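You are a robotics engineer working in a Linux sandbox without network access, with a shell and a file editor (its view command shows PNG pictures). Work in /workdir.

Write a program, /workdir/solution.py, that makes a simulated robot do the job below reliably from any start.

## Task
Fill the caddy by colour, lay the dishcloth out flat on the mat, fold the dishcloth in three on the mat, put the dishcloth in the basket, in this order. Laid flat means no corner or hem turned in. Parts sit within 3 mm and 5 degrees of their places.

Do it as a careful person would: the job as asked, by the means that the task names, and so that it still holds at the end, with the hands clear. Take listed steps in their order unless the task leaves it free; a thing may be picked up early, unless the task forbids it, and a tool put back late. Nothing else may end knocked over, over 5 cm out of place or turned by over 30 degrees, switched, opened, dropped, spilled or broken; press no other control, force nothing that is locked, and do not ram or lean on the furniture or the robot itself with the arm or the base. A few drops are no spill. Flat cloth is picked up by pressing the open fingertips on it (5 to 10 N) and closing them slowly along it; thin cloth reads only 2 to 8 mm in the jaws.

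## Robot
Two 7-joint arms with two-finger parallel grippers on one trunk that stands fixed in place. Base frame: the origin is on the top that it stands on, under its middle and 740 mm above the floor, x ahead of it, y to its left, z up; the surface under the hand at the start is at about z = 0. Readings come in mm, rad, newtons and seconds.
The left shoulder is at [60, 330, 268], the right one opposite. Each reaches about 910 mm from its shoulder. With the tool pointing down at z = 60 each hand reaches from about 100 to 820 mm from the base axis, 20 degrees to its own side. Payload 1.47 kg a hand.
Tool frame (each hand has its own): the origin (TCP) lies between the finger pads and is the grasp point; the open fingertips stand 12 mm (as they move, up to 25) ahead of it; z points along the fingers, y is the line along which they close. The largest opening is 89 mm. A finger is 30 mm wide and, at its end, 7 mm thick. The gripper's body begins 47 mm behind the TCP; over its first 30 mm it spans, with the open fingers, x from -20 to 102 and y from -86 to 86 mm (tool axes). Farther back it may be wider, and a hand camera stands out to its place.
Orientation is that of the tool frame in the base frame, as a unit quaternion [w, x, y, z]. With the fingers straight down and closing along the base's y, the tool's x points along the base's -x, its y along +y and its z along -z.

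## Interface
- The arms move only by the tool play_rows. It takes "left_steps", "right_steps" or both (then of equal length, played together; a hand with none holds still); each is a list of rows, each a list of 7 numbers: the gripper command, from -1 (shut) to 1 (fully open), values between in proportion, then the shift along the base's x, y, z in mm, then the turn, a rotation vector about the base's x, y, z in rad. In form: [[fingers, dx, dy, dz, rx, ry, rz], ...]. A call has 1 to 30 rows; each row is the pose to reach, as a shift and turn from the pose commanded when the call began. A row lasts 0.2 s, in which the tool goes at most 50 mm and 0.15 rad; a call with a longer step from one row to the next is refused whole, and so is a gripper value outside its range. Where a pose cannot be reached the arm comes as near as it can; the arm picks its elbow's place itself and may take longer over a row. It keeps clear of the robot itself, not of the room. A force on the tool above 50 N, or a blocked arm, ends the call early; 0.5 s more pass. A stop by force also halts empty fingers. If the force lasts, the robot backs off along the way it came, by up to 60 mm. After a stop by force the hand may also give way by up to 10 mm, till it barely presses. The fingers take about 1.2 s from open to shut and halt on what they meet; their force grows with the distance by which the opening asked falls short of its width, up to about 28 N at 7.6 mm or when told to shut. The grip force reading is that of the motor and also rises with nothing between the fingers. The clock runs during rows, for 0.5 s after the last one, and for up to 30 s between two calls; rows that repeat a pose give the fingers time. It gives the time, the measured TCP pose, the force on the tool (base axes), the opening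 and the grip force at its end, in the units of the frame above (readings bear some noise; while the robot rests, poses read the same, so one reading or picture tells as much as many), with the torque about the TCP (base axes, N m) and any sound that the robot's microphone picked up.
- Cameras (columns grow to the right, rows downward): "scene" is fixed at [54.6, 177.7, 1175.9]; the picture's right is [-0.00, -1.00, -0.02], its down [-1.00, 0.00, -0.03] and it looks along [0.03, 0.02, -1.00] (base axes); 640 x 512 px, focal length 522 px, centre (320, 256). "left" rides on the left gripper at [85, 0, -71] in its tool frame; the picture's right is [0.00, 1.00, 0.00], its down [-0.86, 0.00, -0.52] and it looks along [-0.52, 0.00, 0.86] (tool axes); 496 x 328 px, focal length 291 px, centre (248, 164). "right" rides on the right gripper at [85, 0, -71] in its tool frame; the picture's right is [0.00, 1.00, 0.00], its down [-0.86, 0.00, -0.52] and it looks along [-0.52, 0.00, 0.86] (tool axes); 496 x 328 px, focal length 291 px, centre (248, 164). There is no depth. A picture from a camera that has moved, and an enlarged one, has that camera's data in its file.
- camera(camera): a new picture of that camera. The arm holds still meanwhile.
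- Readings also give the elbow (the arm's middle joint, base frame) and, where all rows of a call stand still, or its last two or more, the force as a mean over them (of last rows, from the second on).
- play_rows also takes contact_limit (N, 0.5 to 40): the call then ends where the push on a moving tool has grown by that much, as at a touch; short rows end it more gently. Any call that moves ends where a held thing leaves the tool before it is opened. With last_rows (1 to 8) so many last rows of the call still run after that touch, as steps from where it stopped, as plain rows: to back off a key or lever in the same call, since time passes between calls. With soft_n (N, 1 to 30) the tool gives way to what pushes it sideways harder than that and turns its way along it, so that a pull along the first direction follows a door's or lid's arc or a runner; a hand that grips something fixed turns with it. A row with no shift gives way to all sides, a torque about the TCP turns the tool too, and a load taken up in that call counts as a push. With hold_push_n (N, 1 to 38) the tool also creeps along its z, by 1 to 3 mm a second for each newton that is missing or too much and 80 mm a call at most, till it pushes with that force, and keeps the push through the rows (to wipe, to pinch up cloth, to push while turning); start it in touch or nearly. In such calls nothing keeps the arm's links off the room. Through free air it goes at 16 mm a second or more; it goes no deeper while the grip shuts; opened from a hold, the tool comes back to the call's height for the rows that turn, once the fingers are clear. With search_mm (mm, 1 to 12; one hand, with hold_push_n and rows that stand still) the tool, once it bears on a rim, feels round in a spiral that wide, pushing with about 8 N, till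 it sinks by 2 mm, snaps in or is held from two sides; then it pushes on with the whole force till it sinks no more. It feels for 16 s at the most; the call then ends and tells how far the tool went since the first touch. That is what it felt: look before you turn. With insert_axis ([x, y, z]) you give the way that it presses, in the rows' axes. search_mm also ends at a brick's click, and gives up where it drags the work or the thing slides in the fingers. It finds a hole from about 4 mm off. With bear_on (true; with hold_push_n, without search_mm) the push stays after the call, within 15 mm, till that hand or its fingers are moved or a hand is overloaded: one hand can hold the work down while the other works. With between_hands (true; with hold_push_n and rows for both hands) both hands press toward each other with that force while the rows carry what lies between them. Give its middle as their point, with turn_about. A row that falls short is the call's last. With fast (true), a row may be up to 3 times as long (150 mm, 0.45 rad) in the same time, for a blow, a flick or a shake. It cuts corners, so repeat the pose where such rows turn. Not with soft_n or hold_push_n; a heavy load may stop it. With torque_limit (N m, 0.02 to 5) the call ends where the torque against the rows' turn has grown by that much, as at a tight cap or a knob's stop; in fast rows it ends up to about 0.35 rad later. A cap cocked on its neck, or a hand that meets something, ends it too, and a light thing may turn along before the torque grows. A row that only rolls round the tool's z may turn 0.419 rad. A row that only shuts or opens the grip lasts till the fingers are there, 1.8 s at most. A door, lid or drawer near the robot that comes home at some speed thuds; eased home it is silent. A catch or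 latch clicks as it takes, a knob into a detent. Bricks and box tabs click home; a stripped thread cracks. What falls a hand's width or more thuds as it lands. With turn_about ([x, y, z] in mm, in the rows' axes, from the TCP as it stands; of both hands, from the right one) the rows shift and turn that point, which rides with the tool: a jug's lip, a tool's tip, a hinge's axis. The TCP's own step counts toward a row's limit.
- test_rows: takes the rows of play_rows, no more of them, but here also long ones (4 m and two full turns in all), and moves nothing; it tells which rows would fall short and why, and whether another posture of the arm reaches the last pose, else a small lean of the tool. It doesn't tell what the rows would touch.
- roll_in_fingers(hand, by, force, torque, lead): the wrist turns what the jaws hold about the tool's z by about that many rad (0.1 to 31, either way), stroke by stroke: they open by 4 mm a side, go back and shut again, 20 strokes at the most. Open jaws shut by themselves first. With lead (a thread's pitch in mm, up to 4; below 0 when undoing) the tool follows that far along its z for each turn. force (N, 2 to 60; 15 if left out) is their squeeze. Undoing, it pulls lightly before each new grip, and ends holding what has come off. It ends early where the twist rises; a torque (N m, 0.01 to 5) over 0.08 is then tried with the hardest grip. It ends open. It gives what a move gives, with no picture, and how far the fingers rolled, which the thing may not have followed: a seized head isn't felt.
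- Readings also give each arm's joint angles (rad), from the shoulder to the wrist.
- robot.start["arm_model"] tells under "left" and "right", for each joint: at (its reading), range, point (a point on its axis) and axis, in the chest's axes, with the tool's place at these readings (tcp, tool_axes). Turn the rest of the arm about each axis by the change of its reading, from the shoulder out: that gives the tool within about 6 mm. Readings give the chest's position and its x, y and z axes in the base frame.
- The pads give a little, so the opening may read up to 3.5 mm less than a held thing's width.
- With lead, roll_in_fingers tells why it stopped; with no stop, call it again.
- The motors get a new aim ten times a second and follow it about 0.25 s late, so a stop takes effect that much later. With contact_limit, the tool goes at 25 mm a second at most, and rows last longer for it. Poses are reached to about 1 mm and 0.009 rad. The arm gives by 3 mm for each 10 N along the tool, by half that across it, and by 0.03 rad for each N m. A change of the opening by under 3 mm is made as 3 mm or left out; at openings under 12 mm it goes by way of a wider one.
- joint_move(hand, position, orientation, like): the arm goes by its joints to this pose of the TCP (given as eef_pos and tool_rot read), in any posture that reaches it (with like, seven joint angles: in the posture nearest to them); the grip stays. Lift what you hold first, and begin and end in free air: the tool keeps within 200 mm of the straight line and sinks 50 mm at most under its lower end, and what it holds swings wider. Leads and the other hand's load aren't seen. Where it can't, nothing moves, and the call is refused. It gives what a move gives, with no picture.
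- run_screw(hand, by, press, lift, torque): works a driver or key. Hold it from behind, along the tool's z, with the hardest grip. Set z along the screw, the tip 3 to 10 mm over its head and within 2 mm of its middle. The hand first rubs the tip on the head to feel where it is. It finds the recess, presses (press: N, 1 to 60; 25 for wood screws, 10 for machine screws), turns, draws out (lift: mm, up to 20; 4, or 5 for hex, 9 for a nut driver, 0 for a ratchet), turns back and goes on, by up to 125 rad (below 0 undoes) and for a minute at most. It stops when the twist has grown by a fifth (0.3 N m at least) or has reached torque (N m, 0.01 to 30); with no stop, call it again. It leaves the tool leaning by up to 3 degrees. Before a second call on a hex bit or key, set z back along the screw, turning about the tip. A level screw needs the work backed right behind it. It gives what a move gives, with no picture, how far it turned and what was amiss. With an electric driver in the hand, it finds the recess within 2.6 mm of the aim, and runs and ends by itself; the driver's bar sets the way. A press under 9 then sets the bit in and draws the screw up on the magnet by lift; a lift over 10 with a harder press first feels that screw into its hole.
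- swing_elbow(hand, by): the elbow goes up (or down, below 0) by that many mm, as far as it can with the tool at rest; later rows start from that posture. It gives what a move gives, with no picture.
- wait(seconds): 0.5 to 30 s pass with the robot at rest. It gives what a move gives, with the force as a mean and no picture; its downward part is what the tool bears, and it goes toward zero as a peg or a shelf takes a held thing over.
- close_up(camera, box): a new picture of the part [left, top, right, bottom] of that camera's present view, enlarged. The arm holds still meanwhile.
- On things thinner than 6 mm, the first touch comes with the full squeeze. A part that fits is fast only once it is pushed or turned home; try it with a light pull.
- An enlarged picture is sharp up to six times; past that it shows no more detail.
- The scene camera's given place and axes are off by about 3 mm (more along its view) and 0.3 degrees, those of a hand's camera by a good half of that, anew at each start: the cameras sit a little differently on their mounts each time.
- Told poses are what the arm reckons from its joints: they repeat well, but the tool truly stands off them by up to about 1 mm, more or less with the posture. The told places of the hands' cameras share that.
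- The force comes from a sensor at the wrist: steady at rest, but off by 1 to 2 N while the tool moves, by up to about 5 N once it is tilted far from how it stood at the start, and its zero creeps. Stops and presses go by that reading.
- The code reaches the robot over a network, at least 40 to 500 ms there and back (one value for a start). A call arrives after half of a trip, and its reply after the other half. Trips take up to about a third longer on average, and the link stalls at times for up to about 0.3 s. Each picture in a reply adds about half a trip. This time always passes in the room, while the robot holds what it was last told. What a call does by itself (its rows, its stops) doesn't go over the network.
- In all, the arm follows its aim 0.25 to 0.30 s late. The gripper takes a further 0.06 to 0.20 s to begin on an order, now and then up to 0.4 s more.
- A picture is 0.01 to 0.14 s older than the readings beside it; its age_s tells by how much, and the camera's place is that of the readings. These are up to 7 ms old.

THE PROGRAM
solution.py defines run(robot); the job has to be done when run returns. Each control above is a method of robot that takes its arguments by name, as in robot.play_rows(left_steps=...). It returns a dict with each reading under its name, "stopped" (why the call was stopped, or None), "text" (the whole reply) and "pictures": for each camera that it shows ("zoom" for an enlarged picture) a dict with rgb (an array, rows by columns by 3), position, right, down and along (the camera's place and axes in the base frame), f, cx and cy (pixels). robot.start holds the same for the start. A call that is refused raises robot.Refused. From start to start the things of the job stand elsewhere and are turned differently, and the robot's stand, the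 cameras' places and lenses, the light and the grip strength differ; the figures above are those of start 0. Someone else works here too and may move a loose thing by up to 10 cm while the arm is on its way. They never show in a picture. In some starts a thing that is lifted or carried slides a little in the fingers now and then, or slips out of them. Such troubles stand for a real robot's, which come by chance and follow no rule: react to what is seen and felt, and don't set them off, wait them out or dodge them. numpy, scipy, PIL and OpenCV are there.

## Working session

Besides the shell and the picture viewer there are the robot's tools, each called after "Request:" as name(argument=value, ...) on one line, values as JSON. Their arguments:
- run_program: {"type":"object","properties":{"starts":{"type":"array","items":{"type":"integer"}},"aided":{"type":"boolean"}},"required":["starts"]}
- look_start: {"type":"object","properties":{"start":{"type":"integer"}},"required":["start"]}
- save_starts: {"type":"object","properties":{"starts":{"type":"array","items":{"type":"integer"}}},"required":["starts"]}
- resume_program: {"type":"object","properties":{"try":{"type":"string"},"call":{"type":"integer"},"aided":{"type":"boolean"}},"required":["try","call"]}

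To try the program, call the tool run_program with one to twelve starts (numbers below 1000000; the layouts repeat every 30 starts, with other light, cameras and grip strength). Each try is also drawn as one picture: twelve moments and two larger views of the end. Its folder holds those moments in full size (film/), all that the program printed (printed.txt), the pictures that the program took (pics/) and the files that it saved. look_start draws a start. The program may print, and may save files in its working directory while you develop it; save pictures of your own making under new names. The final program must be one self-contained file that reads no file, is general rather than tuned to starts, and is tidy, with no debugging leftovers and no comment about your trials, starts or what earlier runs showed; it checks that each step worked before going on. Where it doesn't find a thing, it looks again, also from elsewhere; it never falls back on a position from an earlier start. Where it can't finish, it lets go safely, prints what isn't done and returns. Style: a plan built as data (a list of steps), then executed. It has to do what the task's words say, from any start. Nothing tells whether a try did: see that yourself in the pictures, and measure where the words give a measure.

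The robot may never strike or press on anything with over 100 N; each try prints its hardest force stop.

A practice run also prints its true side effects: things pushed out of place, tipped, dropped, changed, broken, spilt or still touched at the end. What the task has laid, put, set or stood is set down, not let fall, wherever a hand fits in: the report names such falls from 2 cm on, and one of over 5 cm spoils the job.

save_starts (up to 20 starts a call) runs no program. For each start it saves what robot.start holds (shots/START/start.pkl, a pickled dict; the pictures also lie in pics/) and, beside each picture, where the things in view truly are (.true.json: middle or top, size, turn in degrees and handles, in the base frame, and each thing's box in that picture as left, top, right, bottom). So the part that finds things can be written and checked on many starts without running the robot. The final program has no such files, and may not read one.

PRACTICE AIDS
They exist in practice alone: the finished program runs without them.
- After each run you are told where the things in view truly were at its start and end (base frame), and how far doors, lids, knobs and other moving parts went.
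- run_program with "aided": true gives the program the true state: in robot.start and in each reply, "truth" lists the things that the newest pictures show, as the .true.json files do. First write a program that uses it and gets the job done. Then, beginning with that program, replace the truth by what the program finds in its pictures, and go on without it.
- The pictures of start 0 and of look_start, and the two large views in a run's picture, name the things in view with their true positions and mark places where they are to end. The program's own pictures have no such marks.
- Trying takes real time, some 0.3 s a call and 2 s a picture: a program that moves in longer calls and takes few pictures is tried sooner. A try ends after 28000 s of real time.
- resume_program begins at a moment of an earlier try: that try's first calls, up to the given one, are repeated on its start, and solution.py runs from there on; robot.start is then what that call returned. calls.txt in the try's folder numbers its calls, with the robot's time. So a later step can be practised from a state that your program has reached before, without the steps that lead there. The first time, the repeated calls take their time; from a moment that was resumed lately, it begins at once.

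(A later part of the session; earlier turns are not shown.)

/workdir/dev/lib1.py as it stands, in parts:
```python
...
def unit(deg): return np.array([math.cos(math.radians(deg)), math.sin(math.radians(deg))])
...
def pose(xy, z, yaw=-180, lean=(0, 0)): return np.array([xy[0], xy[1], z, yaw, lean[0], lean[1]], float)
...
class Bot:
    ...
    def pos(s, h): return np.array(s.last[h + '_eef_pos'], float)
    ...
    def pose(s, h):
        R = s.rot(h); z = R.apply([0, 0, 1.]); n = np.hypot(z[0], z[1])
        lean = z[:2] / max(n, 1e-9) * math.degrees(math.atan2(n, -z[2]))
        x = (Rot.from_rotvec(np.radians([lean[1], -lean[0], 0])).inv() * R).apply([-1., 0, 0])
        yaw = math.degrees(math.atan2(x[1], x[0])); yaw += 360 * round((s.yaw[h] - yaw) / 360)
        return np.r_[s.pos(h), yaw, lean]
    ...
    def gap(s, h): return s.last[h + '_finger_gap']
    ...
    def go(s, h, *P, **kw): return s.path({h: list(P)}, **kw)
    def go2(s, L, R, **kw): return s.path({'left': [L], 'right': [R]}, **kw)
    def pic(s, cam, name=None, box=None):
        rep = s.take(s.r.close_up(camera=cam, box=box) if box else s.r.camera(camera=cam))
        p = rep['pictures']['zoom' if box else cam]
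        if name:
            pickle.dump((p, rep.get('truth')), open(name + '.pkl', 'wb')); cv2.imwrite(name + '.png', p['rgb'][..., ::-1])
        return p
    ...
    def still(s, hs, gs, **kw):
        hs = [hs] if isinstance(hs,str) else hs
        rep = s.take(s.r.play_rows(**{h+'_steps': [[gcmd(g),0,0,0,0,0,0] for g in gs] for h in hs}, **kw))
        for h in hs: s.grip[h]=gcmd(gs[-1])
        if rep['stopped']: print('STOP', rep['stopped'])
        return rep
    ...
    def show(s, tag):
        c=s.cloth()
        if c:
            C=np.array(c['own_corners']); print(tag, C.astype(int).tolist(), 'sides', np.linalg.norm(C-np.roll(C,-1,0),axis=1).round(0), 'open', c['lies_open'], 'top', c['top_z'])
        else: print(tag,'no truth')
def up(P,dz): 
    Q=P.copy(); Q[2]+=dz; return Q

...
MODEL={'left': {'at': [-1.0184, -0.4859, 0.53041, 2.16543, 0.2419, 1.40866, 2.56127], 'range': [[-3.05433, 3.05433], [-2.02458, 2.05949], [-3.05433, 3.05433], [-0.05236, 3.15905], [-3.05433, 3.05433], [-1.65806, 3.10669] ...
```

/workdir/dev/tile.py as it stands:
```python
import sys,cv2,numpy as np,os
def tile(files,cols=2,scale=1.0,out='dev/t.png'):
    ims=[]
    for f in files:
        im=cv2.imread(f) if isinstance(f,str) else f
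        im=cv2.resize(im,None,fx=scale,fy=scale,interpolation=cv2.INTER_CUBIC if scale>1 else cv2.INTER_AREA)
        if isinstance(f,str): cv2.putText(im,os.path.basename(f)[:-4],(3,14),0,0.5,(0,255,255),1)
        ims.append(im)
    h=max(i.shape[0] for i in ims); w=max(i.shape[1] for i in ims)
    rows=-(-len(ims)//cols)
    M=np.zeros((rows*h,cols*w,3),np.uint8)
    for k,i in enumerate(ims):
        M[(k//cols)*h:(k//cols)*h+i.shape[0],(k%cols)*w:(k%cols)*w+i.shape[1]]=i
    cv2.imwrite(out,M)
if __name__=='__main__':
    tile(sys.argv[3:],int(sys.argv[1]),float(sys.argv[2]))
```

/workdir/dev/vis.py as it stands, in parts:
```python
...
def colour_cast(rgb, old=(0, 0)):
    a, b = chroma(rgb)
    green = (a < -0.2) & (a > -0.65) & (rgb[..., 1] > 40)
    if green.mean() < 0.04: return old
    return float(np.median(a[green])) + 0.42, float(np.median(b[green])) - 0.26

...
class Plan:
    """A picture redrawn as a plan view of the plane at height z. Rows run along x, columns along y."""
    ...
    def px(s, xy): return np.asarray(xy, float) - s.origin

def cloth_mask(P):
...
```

View /workdir/dev/t.png

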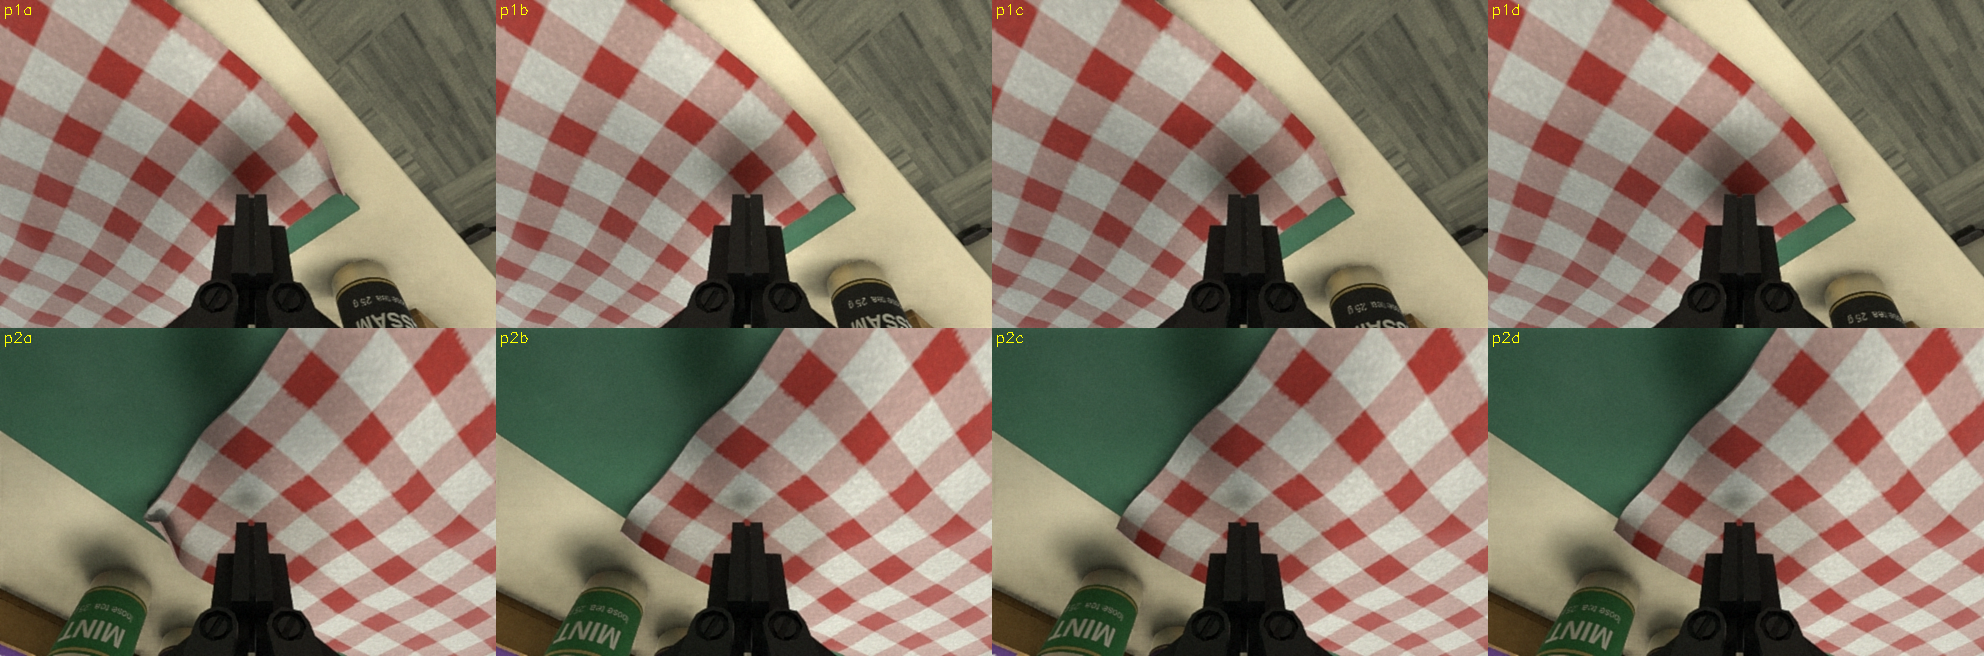

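```bash
cd /workdir; cat > dev/e10.py <<'E'
HANDS=('left','right')
def ang(v): return math.degrees(math.atan2(v[1],v[0]))
def near_yaw(yaw,to): return to+(yaw-to+90)%180-90
def hem(b,h,q,inw):
    p=b.pic(h); P=Plan(p,(q[0]-70,q[0]+70,q[1]-70,q[1]+70),5,colour_cast(p['rgb'])); m=cloth_mask(P)
    for t in np.arange(35,-40,-0.5):
        r=P.px(q+inw*t).round().astype(int)
        if not m[r[0],r[1]]: return q+inw*t
    return q
def run(robot):
    b=Bot(robot)
    b.go2(pose((400,420),250,-120),pose((300,-300),300,0),grip=40)
    sites=[((455,355),180),((330,352),-90),((458,270),180),((260,348),-90),((464,190),180),((468,110),180),((470,35),180)]
    V=[(36,46,0),(36,46,3),(28,38,4),(46,56,0),(45,40,0),(22,32,5),(28,38,2)]
    import random; random.seed(time.time()); random.shuffle(V)
    for k,((q,a),(L,wd,th)) in enumerate(zip(sites,V)):
        inw=unit(a); q=np.array(q,float); yaw=near_yaw(a+90,-135)
        b.go('left',pose(q+unit(yaw)*25,100,yaw),grip=wd); q=hem(b,'left',q,inw)
        c=q+inw*(L-wd/2-25*math.sin(math.radians(th)))
        b.go('left',pose(c,60,yaw,inw*th)); b.go('left',pose(c,32,yaw,inw*th))
        t0=b.last['time']; b.still('left',[wd]*3,hold_push_n=7); z0=b.pos('left')[2]
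        b.still('left',list(np.linspace(wd,0,8)[1:]),hold_push_n=7); g0=b.gap('left'); z1=b.pos('left')[2]; t1=b.last['time']
        b.go('left',up(b.pose('left'),8),hold=2); b.go('left',up(b.pose('left'),15))
        print(k,(L,wd,th),'z',z0,z1,'dt %.1f'%(t1-t0),'gap',g0,b.gap('left')); b.pic('left',f'p{k}_{L}_{wd}_{th}',[124,100,372,264])
        b.go('left',pose(c-inw*5,35,yaw,inw*th)); b.still('left',[12,30]); b.go('left',up(b.pose('left'),60))
    b.go2(pose((380,520),200,b.yaw['left']),pose((318,150),410,0,(-21,0)),grip=89); b.pic('right','s'); b.show('s')
E
cat dev/lib1.py dev/vis.py dev/e10.py > solution.py
```

```text
(no output)
```

Request:
resume_program(try="012_start26", call=40, aided=true)

```text
start 26: the program ran to its end; ended at 243 s after 87 calls; force stops 0; side effects: none; picture: runs/015_start26/film.png
truly, at the start (base frame, mm): mint tin middle [222.0, -125.0, 36.0], turned 125.0 degrees; assam tin middle [434.0, -124.0, 36.0], turned 44.0 degrees; rooibos tin middle [105.0, -114.0, 36.0], turned 144.0 degrees; camomile tin middle [364.0, -125.0, 36.0], turned 80.0 degrees; jasmine tin middle [290.0, -140.0, 36.0], turned 95.0 degrees; dishcloth middle [297.0, 609.0, 23.0], its own corners [[190.0, 504.0, 9.0], [424.0, 585.0, 13.0], [404.0, 717.0, 9.0], [161.0, 650.0, 9.0]], 32% lying open; mat top [280.0, 180.0, 3.0], turned 90.0 degrees; cloth basket top [271.0, 606.0, 8.0], turned 102.0 degrees; basket middle [271.0, 606.0, 21.0], turned 102.0 degrees; tea caddy middle [295.0, -225.0, 14.0], turned 90.0 degrees
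truly, at the end (base frame, mm): mint tin middle [222.0, -125.0, 36.0], turned 125.0 degrees; assam tin middle [434.0, -124.0, 36.0], turned 44.0 degrees; rooibos tin middle [105.0, -114.0, 36.0], turned 144.0 degrees; camomile tin middle [364.0, -125.0, 36.0], turned 80.0 degrees; jasmine tin middle [290.0, -140.0, 36.0], turned 95.0 degrees; dishcloth middle [348.0, 160.0, 6.0], its own corners [[481.0, 363.0, 2.0], [509.0, 7.0, 17.0], [237.0, -36.0, 18.0], [202.0, 355.0, 18.0]], 93% lying open; mat top [280.0, 180.0, 3.0], turned 90.0 degrees; basket middle [271.0, 606.0, 21.0], turned 102.0 degrees
SHORT left [460.8 355.   37.  -90.1  -4.5  -0.3] [457.2 355.2  32.2 -90.1  -5.1  -0.2] [-0.2  0.2  0.1  2.4 -0.   0.6  1.5]
0 (22, 32, 5) z 27.6 29.0 dt 10.6 gap 2.0 1.2
STOP stopped in row 3 (left hand): the held thing left the tool; the commanded pose is now the measured one
1 (36, 46, 3) z 27.2 29.0 dt 5.1 gap 0.0 0.0
SHORT left [447.  269.7  38.1 -90.2   0.5  -0. ] [442.  269.7  33.3 -90.2  -0.3   0. ] [-0.1  0.1  0.2  2.5 -0.1  0.5  1.8]
2 (45, 40, 0) z 28.4 30.1 dt 6.9 gap 2.3 2.3
WALL left 2 [ 262.3  340.9   95.3 -171.9   -1.    -0.3] [ 0.  -0.8 -0.1  3.1 -0.1  0.9  0.2]
STOP stopped in row 13 (left hand): the arm was blocked (upper arm on something outside); the commanded pose is now the measured one
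WALL left 29 [ 260.4  328.4   60.3 -179.8   -0.2   -0.3] [ 0.2 -0.7 -0.4  3.2 -0.4  0.7  0.2]
3 (36, 46, 0) z 26.9 29.5 dt 5.4 gap 2.3 2.3
WALL left -4 [ 259.6  333.6   95.  -180.1    0.1   -0.1] [ 0.4 -1.  -0.6  3.1 -0.6  1.   0.4]
4 (46, 56, 0) z 26.2 29.3 dt 5.3 gap 9.9 9.9
5 (28, 38, 4) z 26.9 29.7 dt 4.6 gap 7.5 2.9
6 (28, 38, 2) z 27.7 26.3 dt 14.4 gap 6.4 2.3
s [[481, 363, 2], [509, 7, 17], [237, -36, 18], [202, 355, 18]] sides [357. 275. 393. 280.] open 0.93 top 20.0
```

Request:
resume_program(try="012_start26", call=40, aided=true)

```text
start 26: the program ran to its end; ended at 236 s after 87 calls; force stops 0; side effects: none; picture: runs/016_start26/film.png
truly, at the start (base frame, mm): mint tin middle [222.0, -125.0, 36.0], turned 125.0 degrees; assam tin middle [434.0, -124.0, 36.0], turned 44.0 degrees; rooibos tin middle [105.0, -114.0, 36.0], turned 144.0 degrees; camomile tin middle [364.0, -125.0, 36.0], turned 80.0 degrees; jasmine tin middle [290.0, -140.0, 36.0], turned 95.0 degrees; dishcloth middle [297.0, 609.0, 23.0], its own corners [[190.0, 504.0, 9.0], [424.0, 585.0, 13.0], [404.0, 717.0, 9.0], [161.0, 650.0, 9.0]], 32% lying open; mat top [280.0, 180.0, 3.0], turned 90.0 degrees; cloth basket top [271.0, 606.0, 8.0], turned 102.0 degrees; basket middle [271.0, 606.0, 21.0], turned 102.0 degrees; tea caddy middle [295.0, -225.0, 14.0], turned 90.0 degrees
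truly, at the end (base frame, mm): mint tin middle [222.0, -125.0, 36.0], turned 125.0 degrees; assam tin middle [434.0, -124.0, 36.0], turned 44.0 degrees; rooibos tin middle [105.0, -114.0, 36.0], turned 144.0 degrees; camomile tin middle [364.0, -125.0, 36.0], turned 80.0 degrees; jasmine tin middle [290.0, -140.0, 36.0], turned 95.0 degrees; dishcloth middle [363.0, 149.0, 5.0], its own corners [[481.0, 373.0, 1.0], [521.0, -31.0, 2.0], [241.0, -27.0, 19.0], [207.0, 334.0, 16.0]], 93% lying open; mat top [280.0, 180.0, 3.0], turned 90.0 degrees; basket middle [271.0, 606.0, 21.0], turned 102.0 degrees
0 (45, 40, 0) z 28.6 29.3 dt 5.5 gap 2.3 2.3
STOP stopped in row 3 (left hand): the held thing left the tool; the commanded pose is now the measured one
1 (22, 32, 5) z 29.2 28.8 dt 6.2 gap 0.0 0.0
2 (36, 46, 0) z 27.3 28.9 dt 5.2 gap 2.3 2.3
WALL left 2 [ 266.8  340.5   97.9 -170.8   -0.2   -0.1] [ 0.1 -0.8 -0.1  3.1 -0.1  0.9  0.2]
STOP stopped in row 12 (left hand): the arm was blocked (upper arm on something outside); the commanded pose is now the measured one
WALL left 26 [ 260.4  334.    60.1 -180.1   -0.1   -4.1] [ 0.2 -0.7 -0.4  3.2 -0.3  0.7  0.1]
3 (28, 38, 4) z 28.0 28.9 dt 5.2 gap 0.9 0.9
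WALL left -8 [ 260.1  338.4   94.2 -180.1   -0.    -3.8] [ 0.3 -1.  -0.6  3.1 -0.5  1.   0.3]
4 (36, 46, 3) z 26.4 28.7 dt 6.1 gap 2.3 2.3
5 (46, 56, 0) z 25.9 29.2 dt 5.5 gap 2.3 2.3
6 (28, 38, 2) z 27.1 26.0 dt 10.4 gap 5.5 2.3
s [[481, 373, 1], [521, -31, 2], [241, -27, 19], [207, 334, 16]] sides [406. 281. 363. 277.] open 0.93 top 28.0
```

```bash
cd /workdir; python3 dev/tile.py 4 1 runs/015_start26/{p*,s}.png runs/016_start26/{p*,s}.png
```

```text
(no output)
```

View /workdir/dev/t.png

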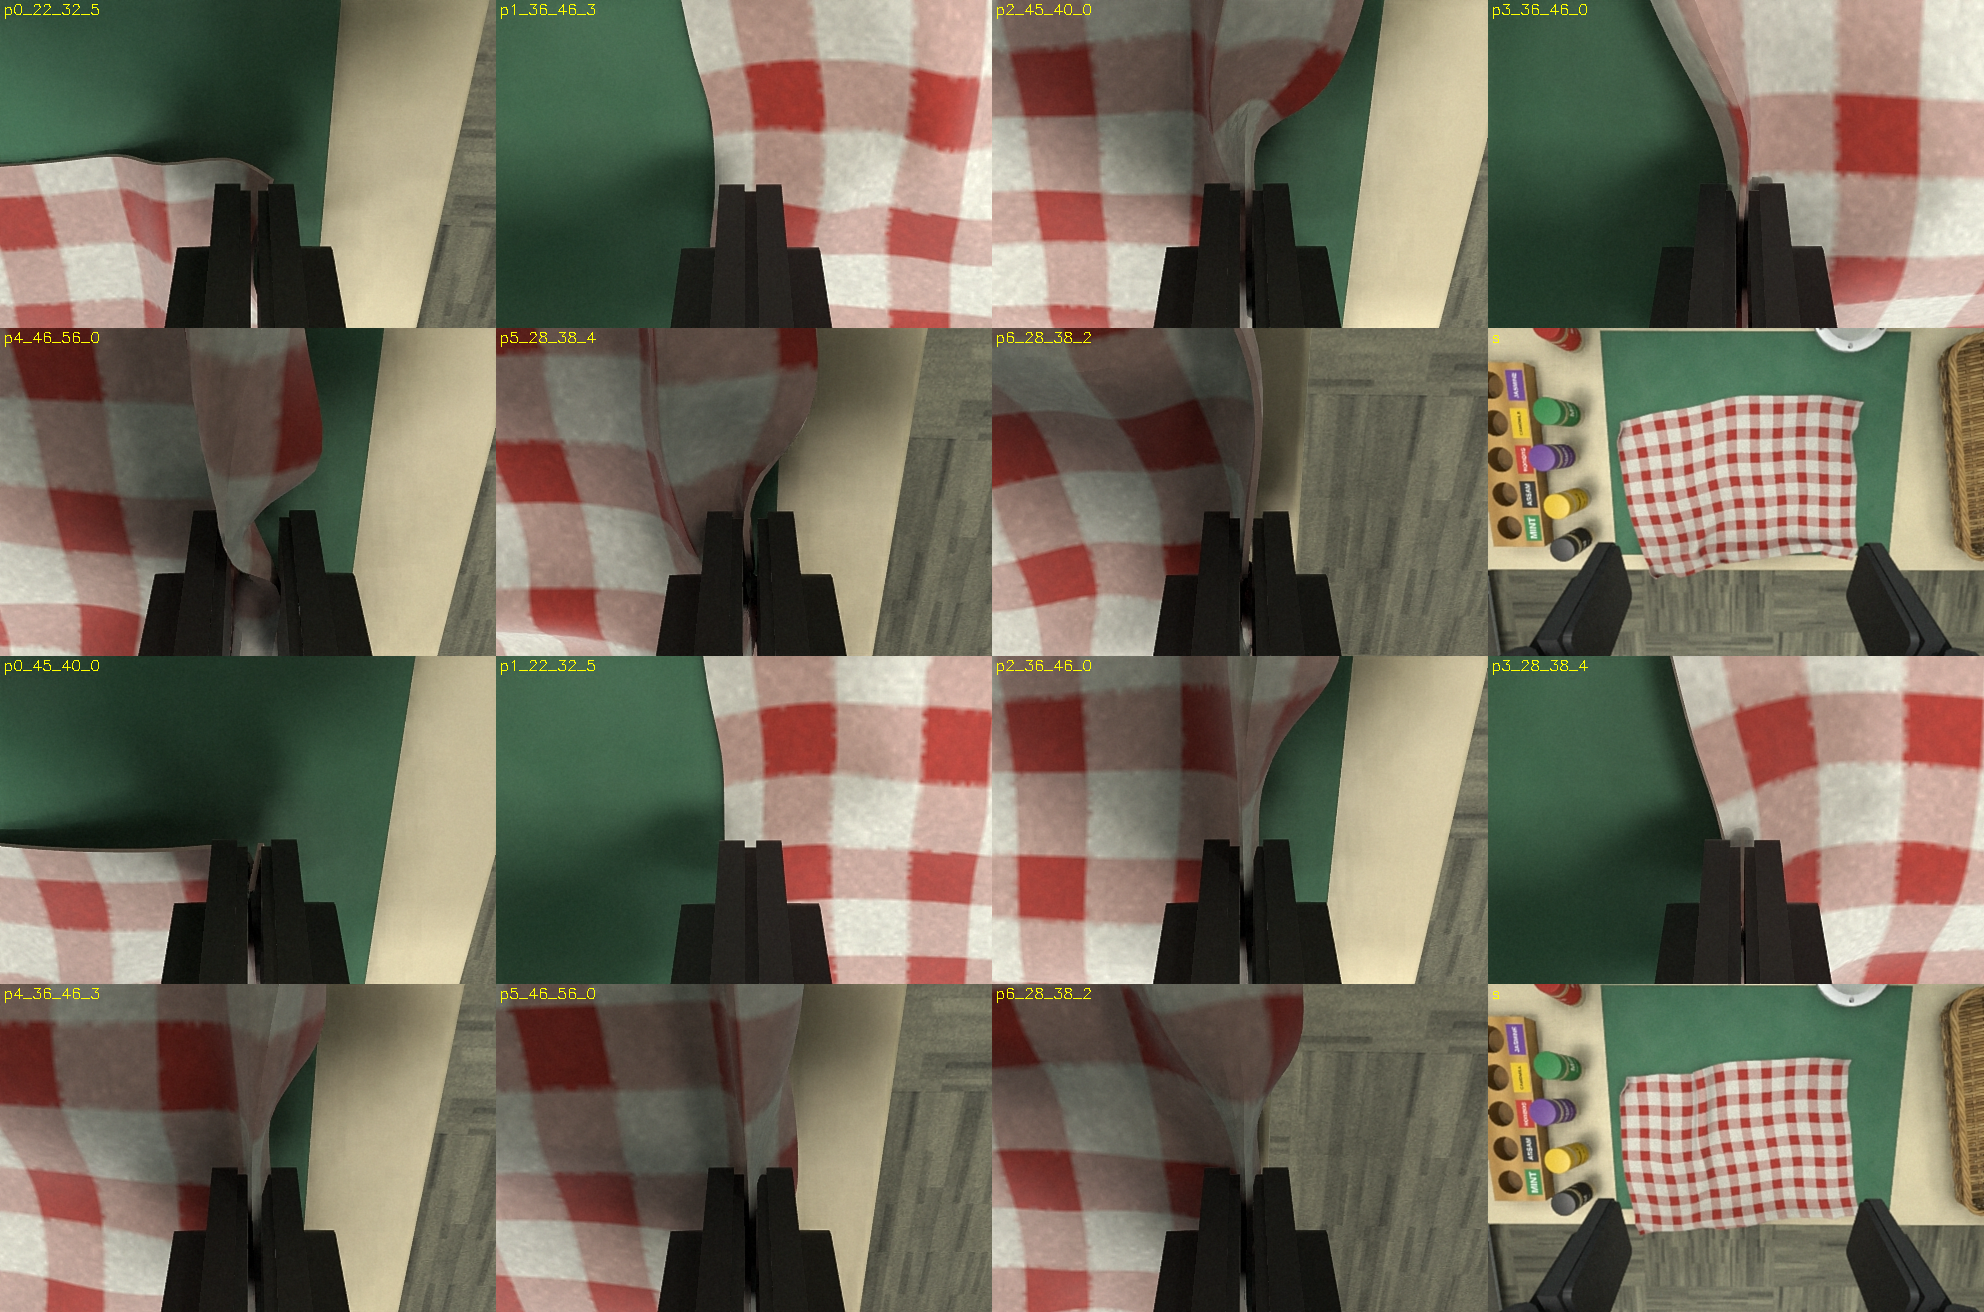

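```bash
mkdir -p /workdir/src; cd /workdir; cat > src/a_motion.py <<'E'
import itertools
import math

import cv2
import numpy as np
from scipy import ndimage as ndi
from scipy.optimize import linear_sum_assignment
from scipy.spatial.transform import Rotation

HANDS = ('left', 'right')
ARM_BASE = {'left': np.array([60.0, 330.0]), 'right': np.array([60.0, -330.0])}
SHOULDER_Z = 268
TIP = 25                      # fingertips ahead of the TCP
WRIST = 272                   # wrist centre behind the fingertips
WRIST_OFFSET = 76
OPEN = 89
POINTING_DOWN = Rotation.from_quat([0, 1, 0, 0])


# ---------------------------------------------------------------- geometry

def unit(degrees):
    return np.array([math.cos(math.radians(degrees)), math.sin(math.radians(degrees))])


def heading(v):
    return math.degrees(math.atan2(v[1], v[0]))


def length(v):
    return float(np.linalg.norm(v))


def left_of(v):
    return np.array([-v[1], v[0]])


def pose(xy, z, yaw, lean=(0, 0)):
    """Where the fingertips are, in mm, and how the hand is turned, in degrees.

    At yaw 0 the jaws close along y and the camera is on the side of -x. The fingers point
    toward the lean.
    """
    return np.array([xy[0], xy[1], z, yaw, lean[0], lean[1]], float)


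def lean_rotation(lean):
    return Rotation.from_rotvec(np.radians([lean[1], -lean[0], 0]))


def tool_frame(p):
    turn = lean_rotation(p[4:]) * Rotation.from_euler('z', p[3], degrees=True) * POINTING_DOWN
    return p[:3] - turn.apply([0, 0, TIP]), turn


def view_pose(xy, height, yaw):
    """The pose in which the hand's camera looks straight down on xy."""
    return pose(np.asarray(xy) + 23 * unit(yaw), height - 126, yaw, -31 * unit(yaw))


def within_reach(hand, p):
    """The pose, leaned as far as it takes to reach it with the elbow clear of the wall behind."""
    out = p[:2] - ARM_BASE[hand]
    radius = length(out)
    out = out / radius
    extra = np.array(sorted(np.arange(-45, 60, 0.5), key=abs))
    inward, across = np.radians(extra - p[4:] @ out), math.radians(p[4:] @ left_of(out))
    wrist_out = np.hypot(radius + WRIST * np.sin(inward), WRIST * math.sin(across)) - WRIST_OFFSET * np.cos(inward)
    wrist_up = p[2] + WRIST * np.cos(np.hypot(inward, across)) + WRIST_OFFSET * np.sin(inward) - SHOULDER_Z
    fits = (wrist_out >= np.interp(wrist_up, [20, 150], [175, 245])) & (np.hypot(wrist_out, wrist_up) < 610)
    return np.r_[p[:4], p[4:] - extra[np.argmax(fits)] * out]


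def yaw_margin(hand, xy, yaw):
    """Degrees that the last wrist joint has left at this yaw."""
    return 170 - abs(yaw - heading(np.asarray(xy) - ARM_BASE[hand]) + 180)


def best_yaw(hand, stations, present):
    """The offset, in half turns, that suits a series of (place, yaw) best."""
    def cost(offset):
        margin = min(yaw_margin(hand, xy, yaw + offset) for xy, yaw in stations)
        camera = min(length(xy - 95 * unit(yaw + offset) - base) for xy, yaw in stations for base in ARM_BASE.values())
        return 20 * max(0, 15 - margin) + 20 * max(0, 150 - camera) + abs(stations[0][1] + offset - present)
    return min(range(-720, 540, 180), key=cost)


# ---------------------------------------------------------------- motion

class Arms:
    """Both arms, moved by fingertip poses."""

    def __init__(self, robot):
        self.robot = robot
        self.readings = dict(robot.start)
        self.opening = {hand: OPEN for hand in HANDS}
        self.yaw = {hand: 0.0 for hand in HANDS}

    def note(self, reply):
        self.readings.update(reply)
        return reply

    def frame(self, hand):
        w, x, y, z = self.readings[hand + '_tool_rot']
        return np.array(self.readings[hand + '_eef_pos'], float), Rotation.from_quat([x, y, z, w])

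    def pose(self, hand):
        tcp, turn = self.frame(hand)
        along = turn.apply([0, 0, 1.0])
        sideways = length(along[:2])
        lean = along[:2] / max(sideways, 1e-9) * math.degrees(math.atan2(sideways, -along[2]))
        yaw = heading((lean_rotation(lean).inv() * turn).apply([-1.0, 0, 0]))
        return np.r_[tcp + TIP * along, yaw + 360 * round((self.yaw[hand] - yaw) / 360), lean]

    def gap(self, hand):
        return self.readings[hand + '_finger_gap']

    def force(self, hand):
        return np.array(self.readings[hand + '_contact_force'], float)

    def raised(self, hand, by):
        return self.pose(hand) + [0, 0, by, 0, 0, 0]

    def rows(self, ways, step):
        """Poses, one per row, that lead the hands together through their waypoints."""
        hands = list(ways)
        here = np.array([self.pose(hand) for hand in hands])
        rows, last = [], here
        for there in np.array([ways[hand] for hand in hands]).transpose(1, 0, 2):
            way = there - here
            count = int(max(np.linalg.norm(way[:, :3], axis=1).max() / 4, np.abs(way[:, 3:]).max())) + 1
            fine = [np.array([within_reach(hand, p) for hand, p in zip(hands, here + way * i / count)])
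                    for i in range(1, count + 1)]
            size = lambda a, b: max(np.linalg.norm((a - b)[:, :3], axis=1).max() / step,
                                    np.linalg.norm((a - b)[:, 3:], axis=1).max() / 7.5)
            for sample, following in zip(fine, fine[1:] + [None]):
                if following is None or size(following, last) > 1:
                    parts = max(1, math.ceil(size(sample, last)))
                    rows += [last + (sample - last) * i / parts for i in range(1, parts + 1)]
                    last = sample
            here = there
        return rows

    def move(self, ways, step=44, opening=None, rest=0, **options):
        """Takes each hand through its list of poses. Returns why it stopped early, or None."""
        rows = self.rows(ways, step)
        rows += rows[-1:] * rest
        if opening is not None:
            self.opening.update(dict.fromkeys(ways, opening))
        for first in range(0, len(rows), 30):
            batch = rows[first:first + 30]
            steps = {}
            for i, hand in enumerate(ways):
                tcp, turn = self.frame(hand)
                frames = [tool_frame(row[i]) for row in batch]
                steps[hand + '_steps'] = [
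                    [2 * self.opening[hand] / OPEN - 1, *(p - tcp).tolist(), *(r * turn.inv()).as_rotvec().tolist()]
                    for p, r in frames]
                self.yaw[hand] = batch[len(batch) // 2][i][3]
            stopped = self.note(self.robot.play_rows(**steps, **options))['stopped']
            self.yaw.update({hand: self.pose(hand)[3] for hand in ways})
            if stopped:
                return stopped
        return None

    def go(self, hand, *poses, **options):
        return self.move({hand: poses}, **options)

    def jaws(self, hands, openings, **options):
        """Takes the jaws through these openings, one a row, with the hands at rest."""
        rows = [[2 * float(opening) / OPEN - 1, 0, 0, 0, 0, 0, 0] for opening in openings]
        self.opening.update(dict.fromkeys(hands, float(openings[-1])))
        return self.note(self.robot.play_rows(**{hand + '_steps': rows for hand in hands}, **options))['stopped']

    def picture(self, hand, box=None):
        if box is None:
            return self.note(self.robot.camera(camera=hand))['pictures'][hand]
        return self.note(self.robot.close_up(camera=hand, box=box))['pictures']['zoom']

E
python3 - <<'E'
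import re
s=open('/workdir/dev/lib1.py').read()
st=s[s.index('STARTS='):]
open('/workdir/dev/dbg.py','w').write('''
# ======== development hooks
import pickle, time, random
np.set_printoptions(precision=1, suppress=True, linewidth=200)
'''+st+'''
def wall_gap(h,q):
    m=MODEL[h]; R=np.eye(3); t=np.zeros(3); pts=[]
    for i in range(4):
        p=np.array(m['point'][i]); a=np.array(m['axis'][i]); pts.append(R@p+t); ax=R@a
        Ri=Rotation.from_rotvec(a*(q[i]-m['at'][i])).as_matrix(); t=R@(p-Ri@p)+t; R=R@Ri
    ax=ax*(1 if h=='left' else -1); rr=48*math.sqrt(max(0,1-ax[0]**2))
    return min(pts[2][0]-34,pts[3][0]-rr,pts[3][0]+120*ax[0]-rr)+193
LOG=open('log.txt','w'); DBG={'k':0,'calls':0,'arms':None,'wall':{}}
def log(*a):
    A=DBG['arms']; print('%3d %5.1f'%(DBG['calls'],A.readings['time'] if A else 0),*a,file=LOG,flush=True)
def say(*a): log(*a); print('%d'%DBG['calls'],*a)
def truth(name):
    for t in (DBG['arms'].readings.get('truth') or []):
        if isinstance(t,dict) and t['name']==name: return t
def show(tag,f=say):
    c=truth('dishcloth')
    if c:
        C=np.array(c['own_corners']); f(tag,C.astype(int).tolist(),np.linalg.norm(C-np.roll(C,-1,0),axis=1).round().astype(int),'open',c['lies_open'],'top',c['top_z'])
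_init,_note,_move,_picture,_jaws=Arms.__init__,Arms.note,Arms.move,Arms.picture,Arms.jaws
def init(s,robot):
    _init(s,robot); DBG['arms']=s
    if s.readings['time']>1:
        for h in HANDS:
            q=s.readings[h+'_joint angles']; az=heading(np.array(s.readings[h+'_eef_pos'][:2])-ARM_BASE[h])
            s.yaw[h]=az-180; s.yaw[h]=s.pose(h)[3]; s.opening[h]=0 if s.gap(h)<11 else s.gap(h)
def note(s,r):
    _note(s,r); DBG['calls']+=1
    for h in HANDS:
        w=round(wall_gap(h,s.readings[h+'_joint angles']))
        if w<25 and DBG['wall'].get(h)!=w: say('WALL',h,w,s.pose(h))
        DBG['wall'][h]=w
    if r.get('stopped'): (log if 'as much as was asked' in r['stopped'] or 'left the tool' in r['stopped'] else say)('STOP',r['stopped'][:110])
    t=r.get('text','')
    for line in t.split('\\n'):
        if 'sound' in line or 'heard' in line: log('SOUND',line[:150])
    return r
def move(s,ways,**k):
    r=_move(s,ways,**k)
    for h in ways:
        log('move',h,s.pose(h),'F',s.force(h),'gap',s.gap(h))
        if not r and length(s.pose(h)[:3]-ways[h][-1][:3])>8: say('SHORT',h,ways[h][-1],s.pose(h))
    return r
def jaws(s,hands,o,**k):
    r=_jaws(s,hands,o,**k)
    for h in hands: log('jaws',h,s.pose(h),'F',s.force(h),'gap',s.gap(h),k or '')
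    return r
def picture(s,hand,box=None):
    import sys
    p=_picture(s,hand,box); f=sys._getframe(1)
    while f.f_code.co_name in ('plan','shoot'): f=f.f_back
    name='%03d_%s_%s'%(DBG['calls'],f.f_code.co_name,hand[0]); DBG['name']=name
    pickle.dump((p,s.readings.get('truth')),open(name+'.pkl','wb')); cv2.imwrite(name+'.png',p['rgb'][...,::-1]); show('pic '+name,log)
    return p
Arms.__init__,Arms.note,Arms.move,Arms.picture,Arms.jaws=init,note,move,picture,jaws
''')
E
cat > dev/g1.py <<'E'
def run(robot):
    a=Arms(robot)
    a.move({'left':[view_pose((230,590),520,0)],'right':[view_pose((280,-170),540,0)]})
    a.picture('left'); a.picture('right')
    for n in ('rooibos tin','assam tin'):
        t=[x for x in (a.readings.get('truth') or []) if x['name']==n]
        xy=np.array(t[0]['middle'][:2]) if t else np.array([110,-130.])
        yaw=best_yaw('right',[(xy,0)],a.yaw['right'])
        a.go('right',pose(xy,150,yaw),opening=62); a.picture('right'); say(a.pose('right'))
    a.go('right',pose((280,-237),130,-180)); a.picture('right')
    a.go('right',view_pose((320,180),540,-90),opening=OPEN); a.picture('right'); say(a.pose('right'))
E
cat src/a_motion.py dev/dbg.py dev/g1.py > solution.py; python3 -c "
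import json;j=json.load(open('shots/0/pics/000_scene.true.json'));print(str(j)[:2500])"
```

```text
{'time_s': 0.0, 'things': [{'name': 'mint tin', 'centre': [223.0, -126.0, 36.0], 'size': [40.0, 40.0, 72.0], 'yaw': 129.0, 'tilt': 0, 'foot_top_z': [0.0, 72.0], 'box': [460, 177, 487, 200]}, {'name': 'assam tin', 'centre': [440.0, -123.0, 36.0], 'size': [40.0, 40.0, 72.0], 'yaw': 40.0, 'tilt': 0, 'foot_top_z': [0.0, 72.0], 'box': [458, 75, 485, 104]}, {'name': 'rooibos tin', 'centre': [100.0, -140.0, 36.0], 'size': [40.0, 40.0, 72.0], 'yaw': 160.0, 'tilt': 0, 'foot_top_z': [0.0, 72.0], 'box': [467, 237, 494, 256]}, {'name': 'camomile tin', 'centre': [358.0, -137.0, 36.0], 'size': [40.0, 40.0, 72.0], 'yaw': 84.0, 'tilt': 0, 'foot_top_z': [0.0, 72.0], 'box': [465, 114, 492, 140]}, {'name': 'jasmine tin', 'centre': [293.0, -125.0, 36.0], 'size': [40.0, 40.0, 72.0], 'yaw': 100.0, 'tilt': 0, 'foot_top_z': [0.0, 72.0], 'box': [459, 144, 486, 169]}, {'name': 'dishcloth', 'centre': [304.0, 585.0, 23.0], 'corners': [[444.0, 644.0, 9.0], [193.0, 675.0, 9.0], [164.0, 529.0, 9.0], [412.0, 515.0, 13.0]], 'top_z': 54.0, 'own_corners': [[164.0, 529.0, 9.0], [412.0, 515.0, 13.0], [444.0, 644.0, 9.0], [193.0, 675.0, 9.0]], 'lies_open': 0.32, 'box': [108, 96, 179, 212]}, {'name': 'mat', 'top': [280.0, 180.0, 3.0], 'size': [500.0, 380.0], 'yaw': 90.0}, {'name': 'cloth basket', 'top': [278.0, 593.0, 8.0], 'size': [176.0, 336.0], 'yaw': 80.0}, {'name': 'basket', 'centre': [278.0, 593.0, 21.0], 'size': [210.0, 370.0, 42.0], 'yaw': 80.0, 'tilt': 0, 'foot_top_z': [0.0, 42.0], 'box': [84, 79, 196, 254]}, {'name': 'tea caddy', 'centre': [295.0, -225.0, 14.0], 'size': [88.0, 300.0, 28.0], 'yaw': 90.0, 'tilt': 0, 'foot_top_z': [0.0, 28.0], 'box': [493, 88, 539, 227]}]}
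```

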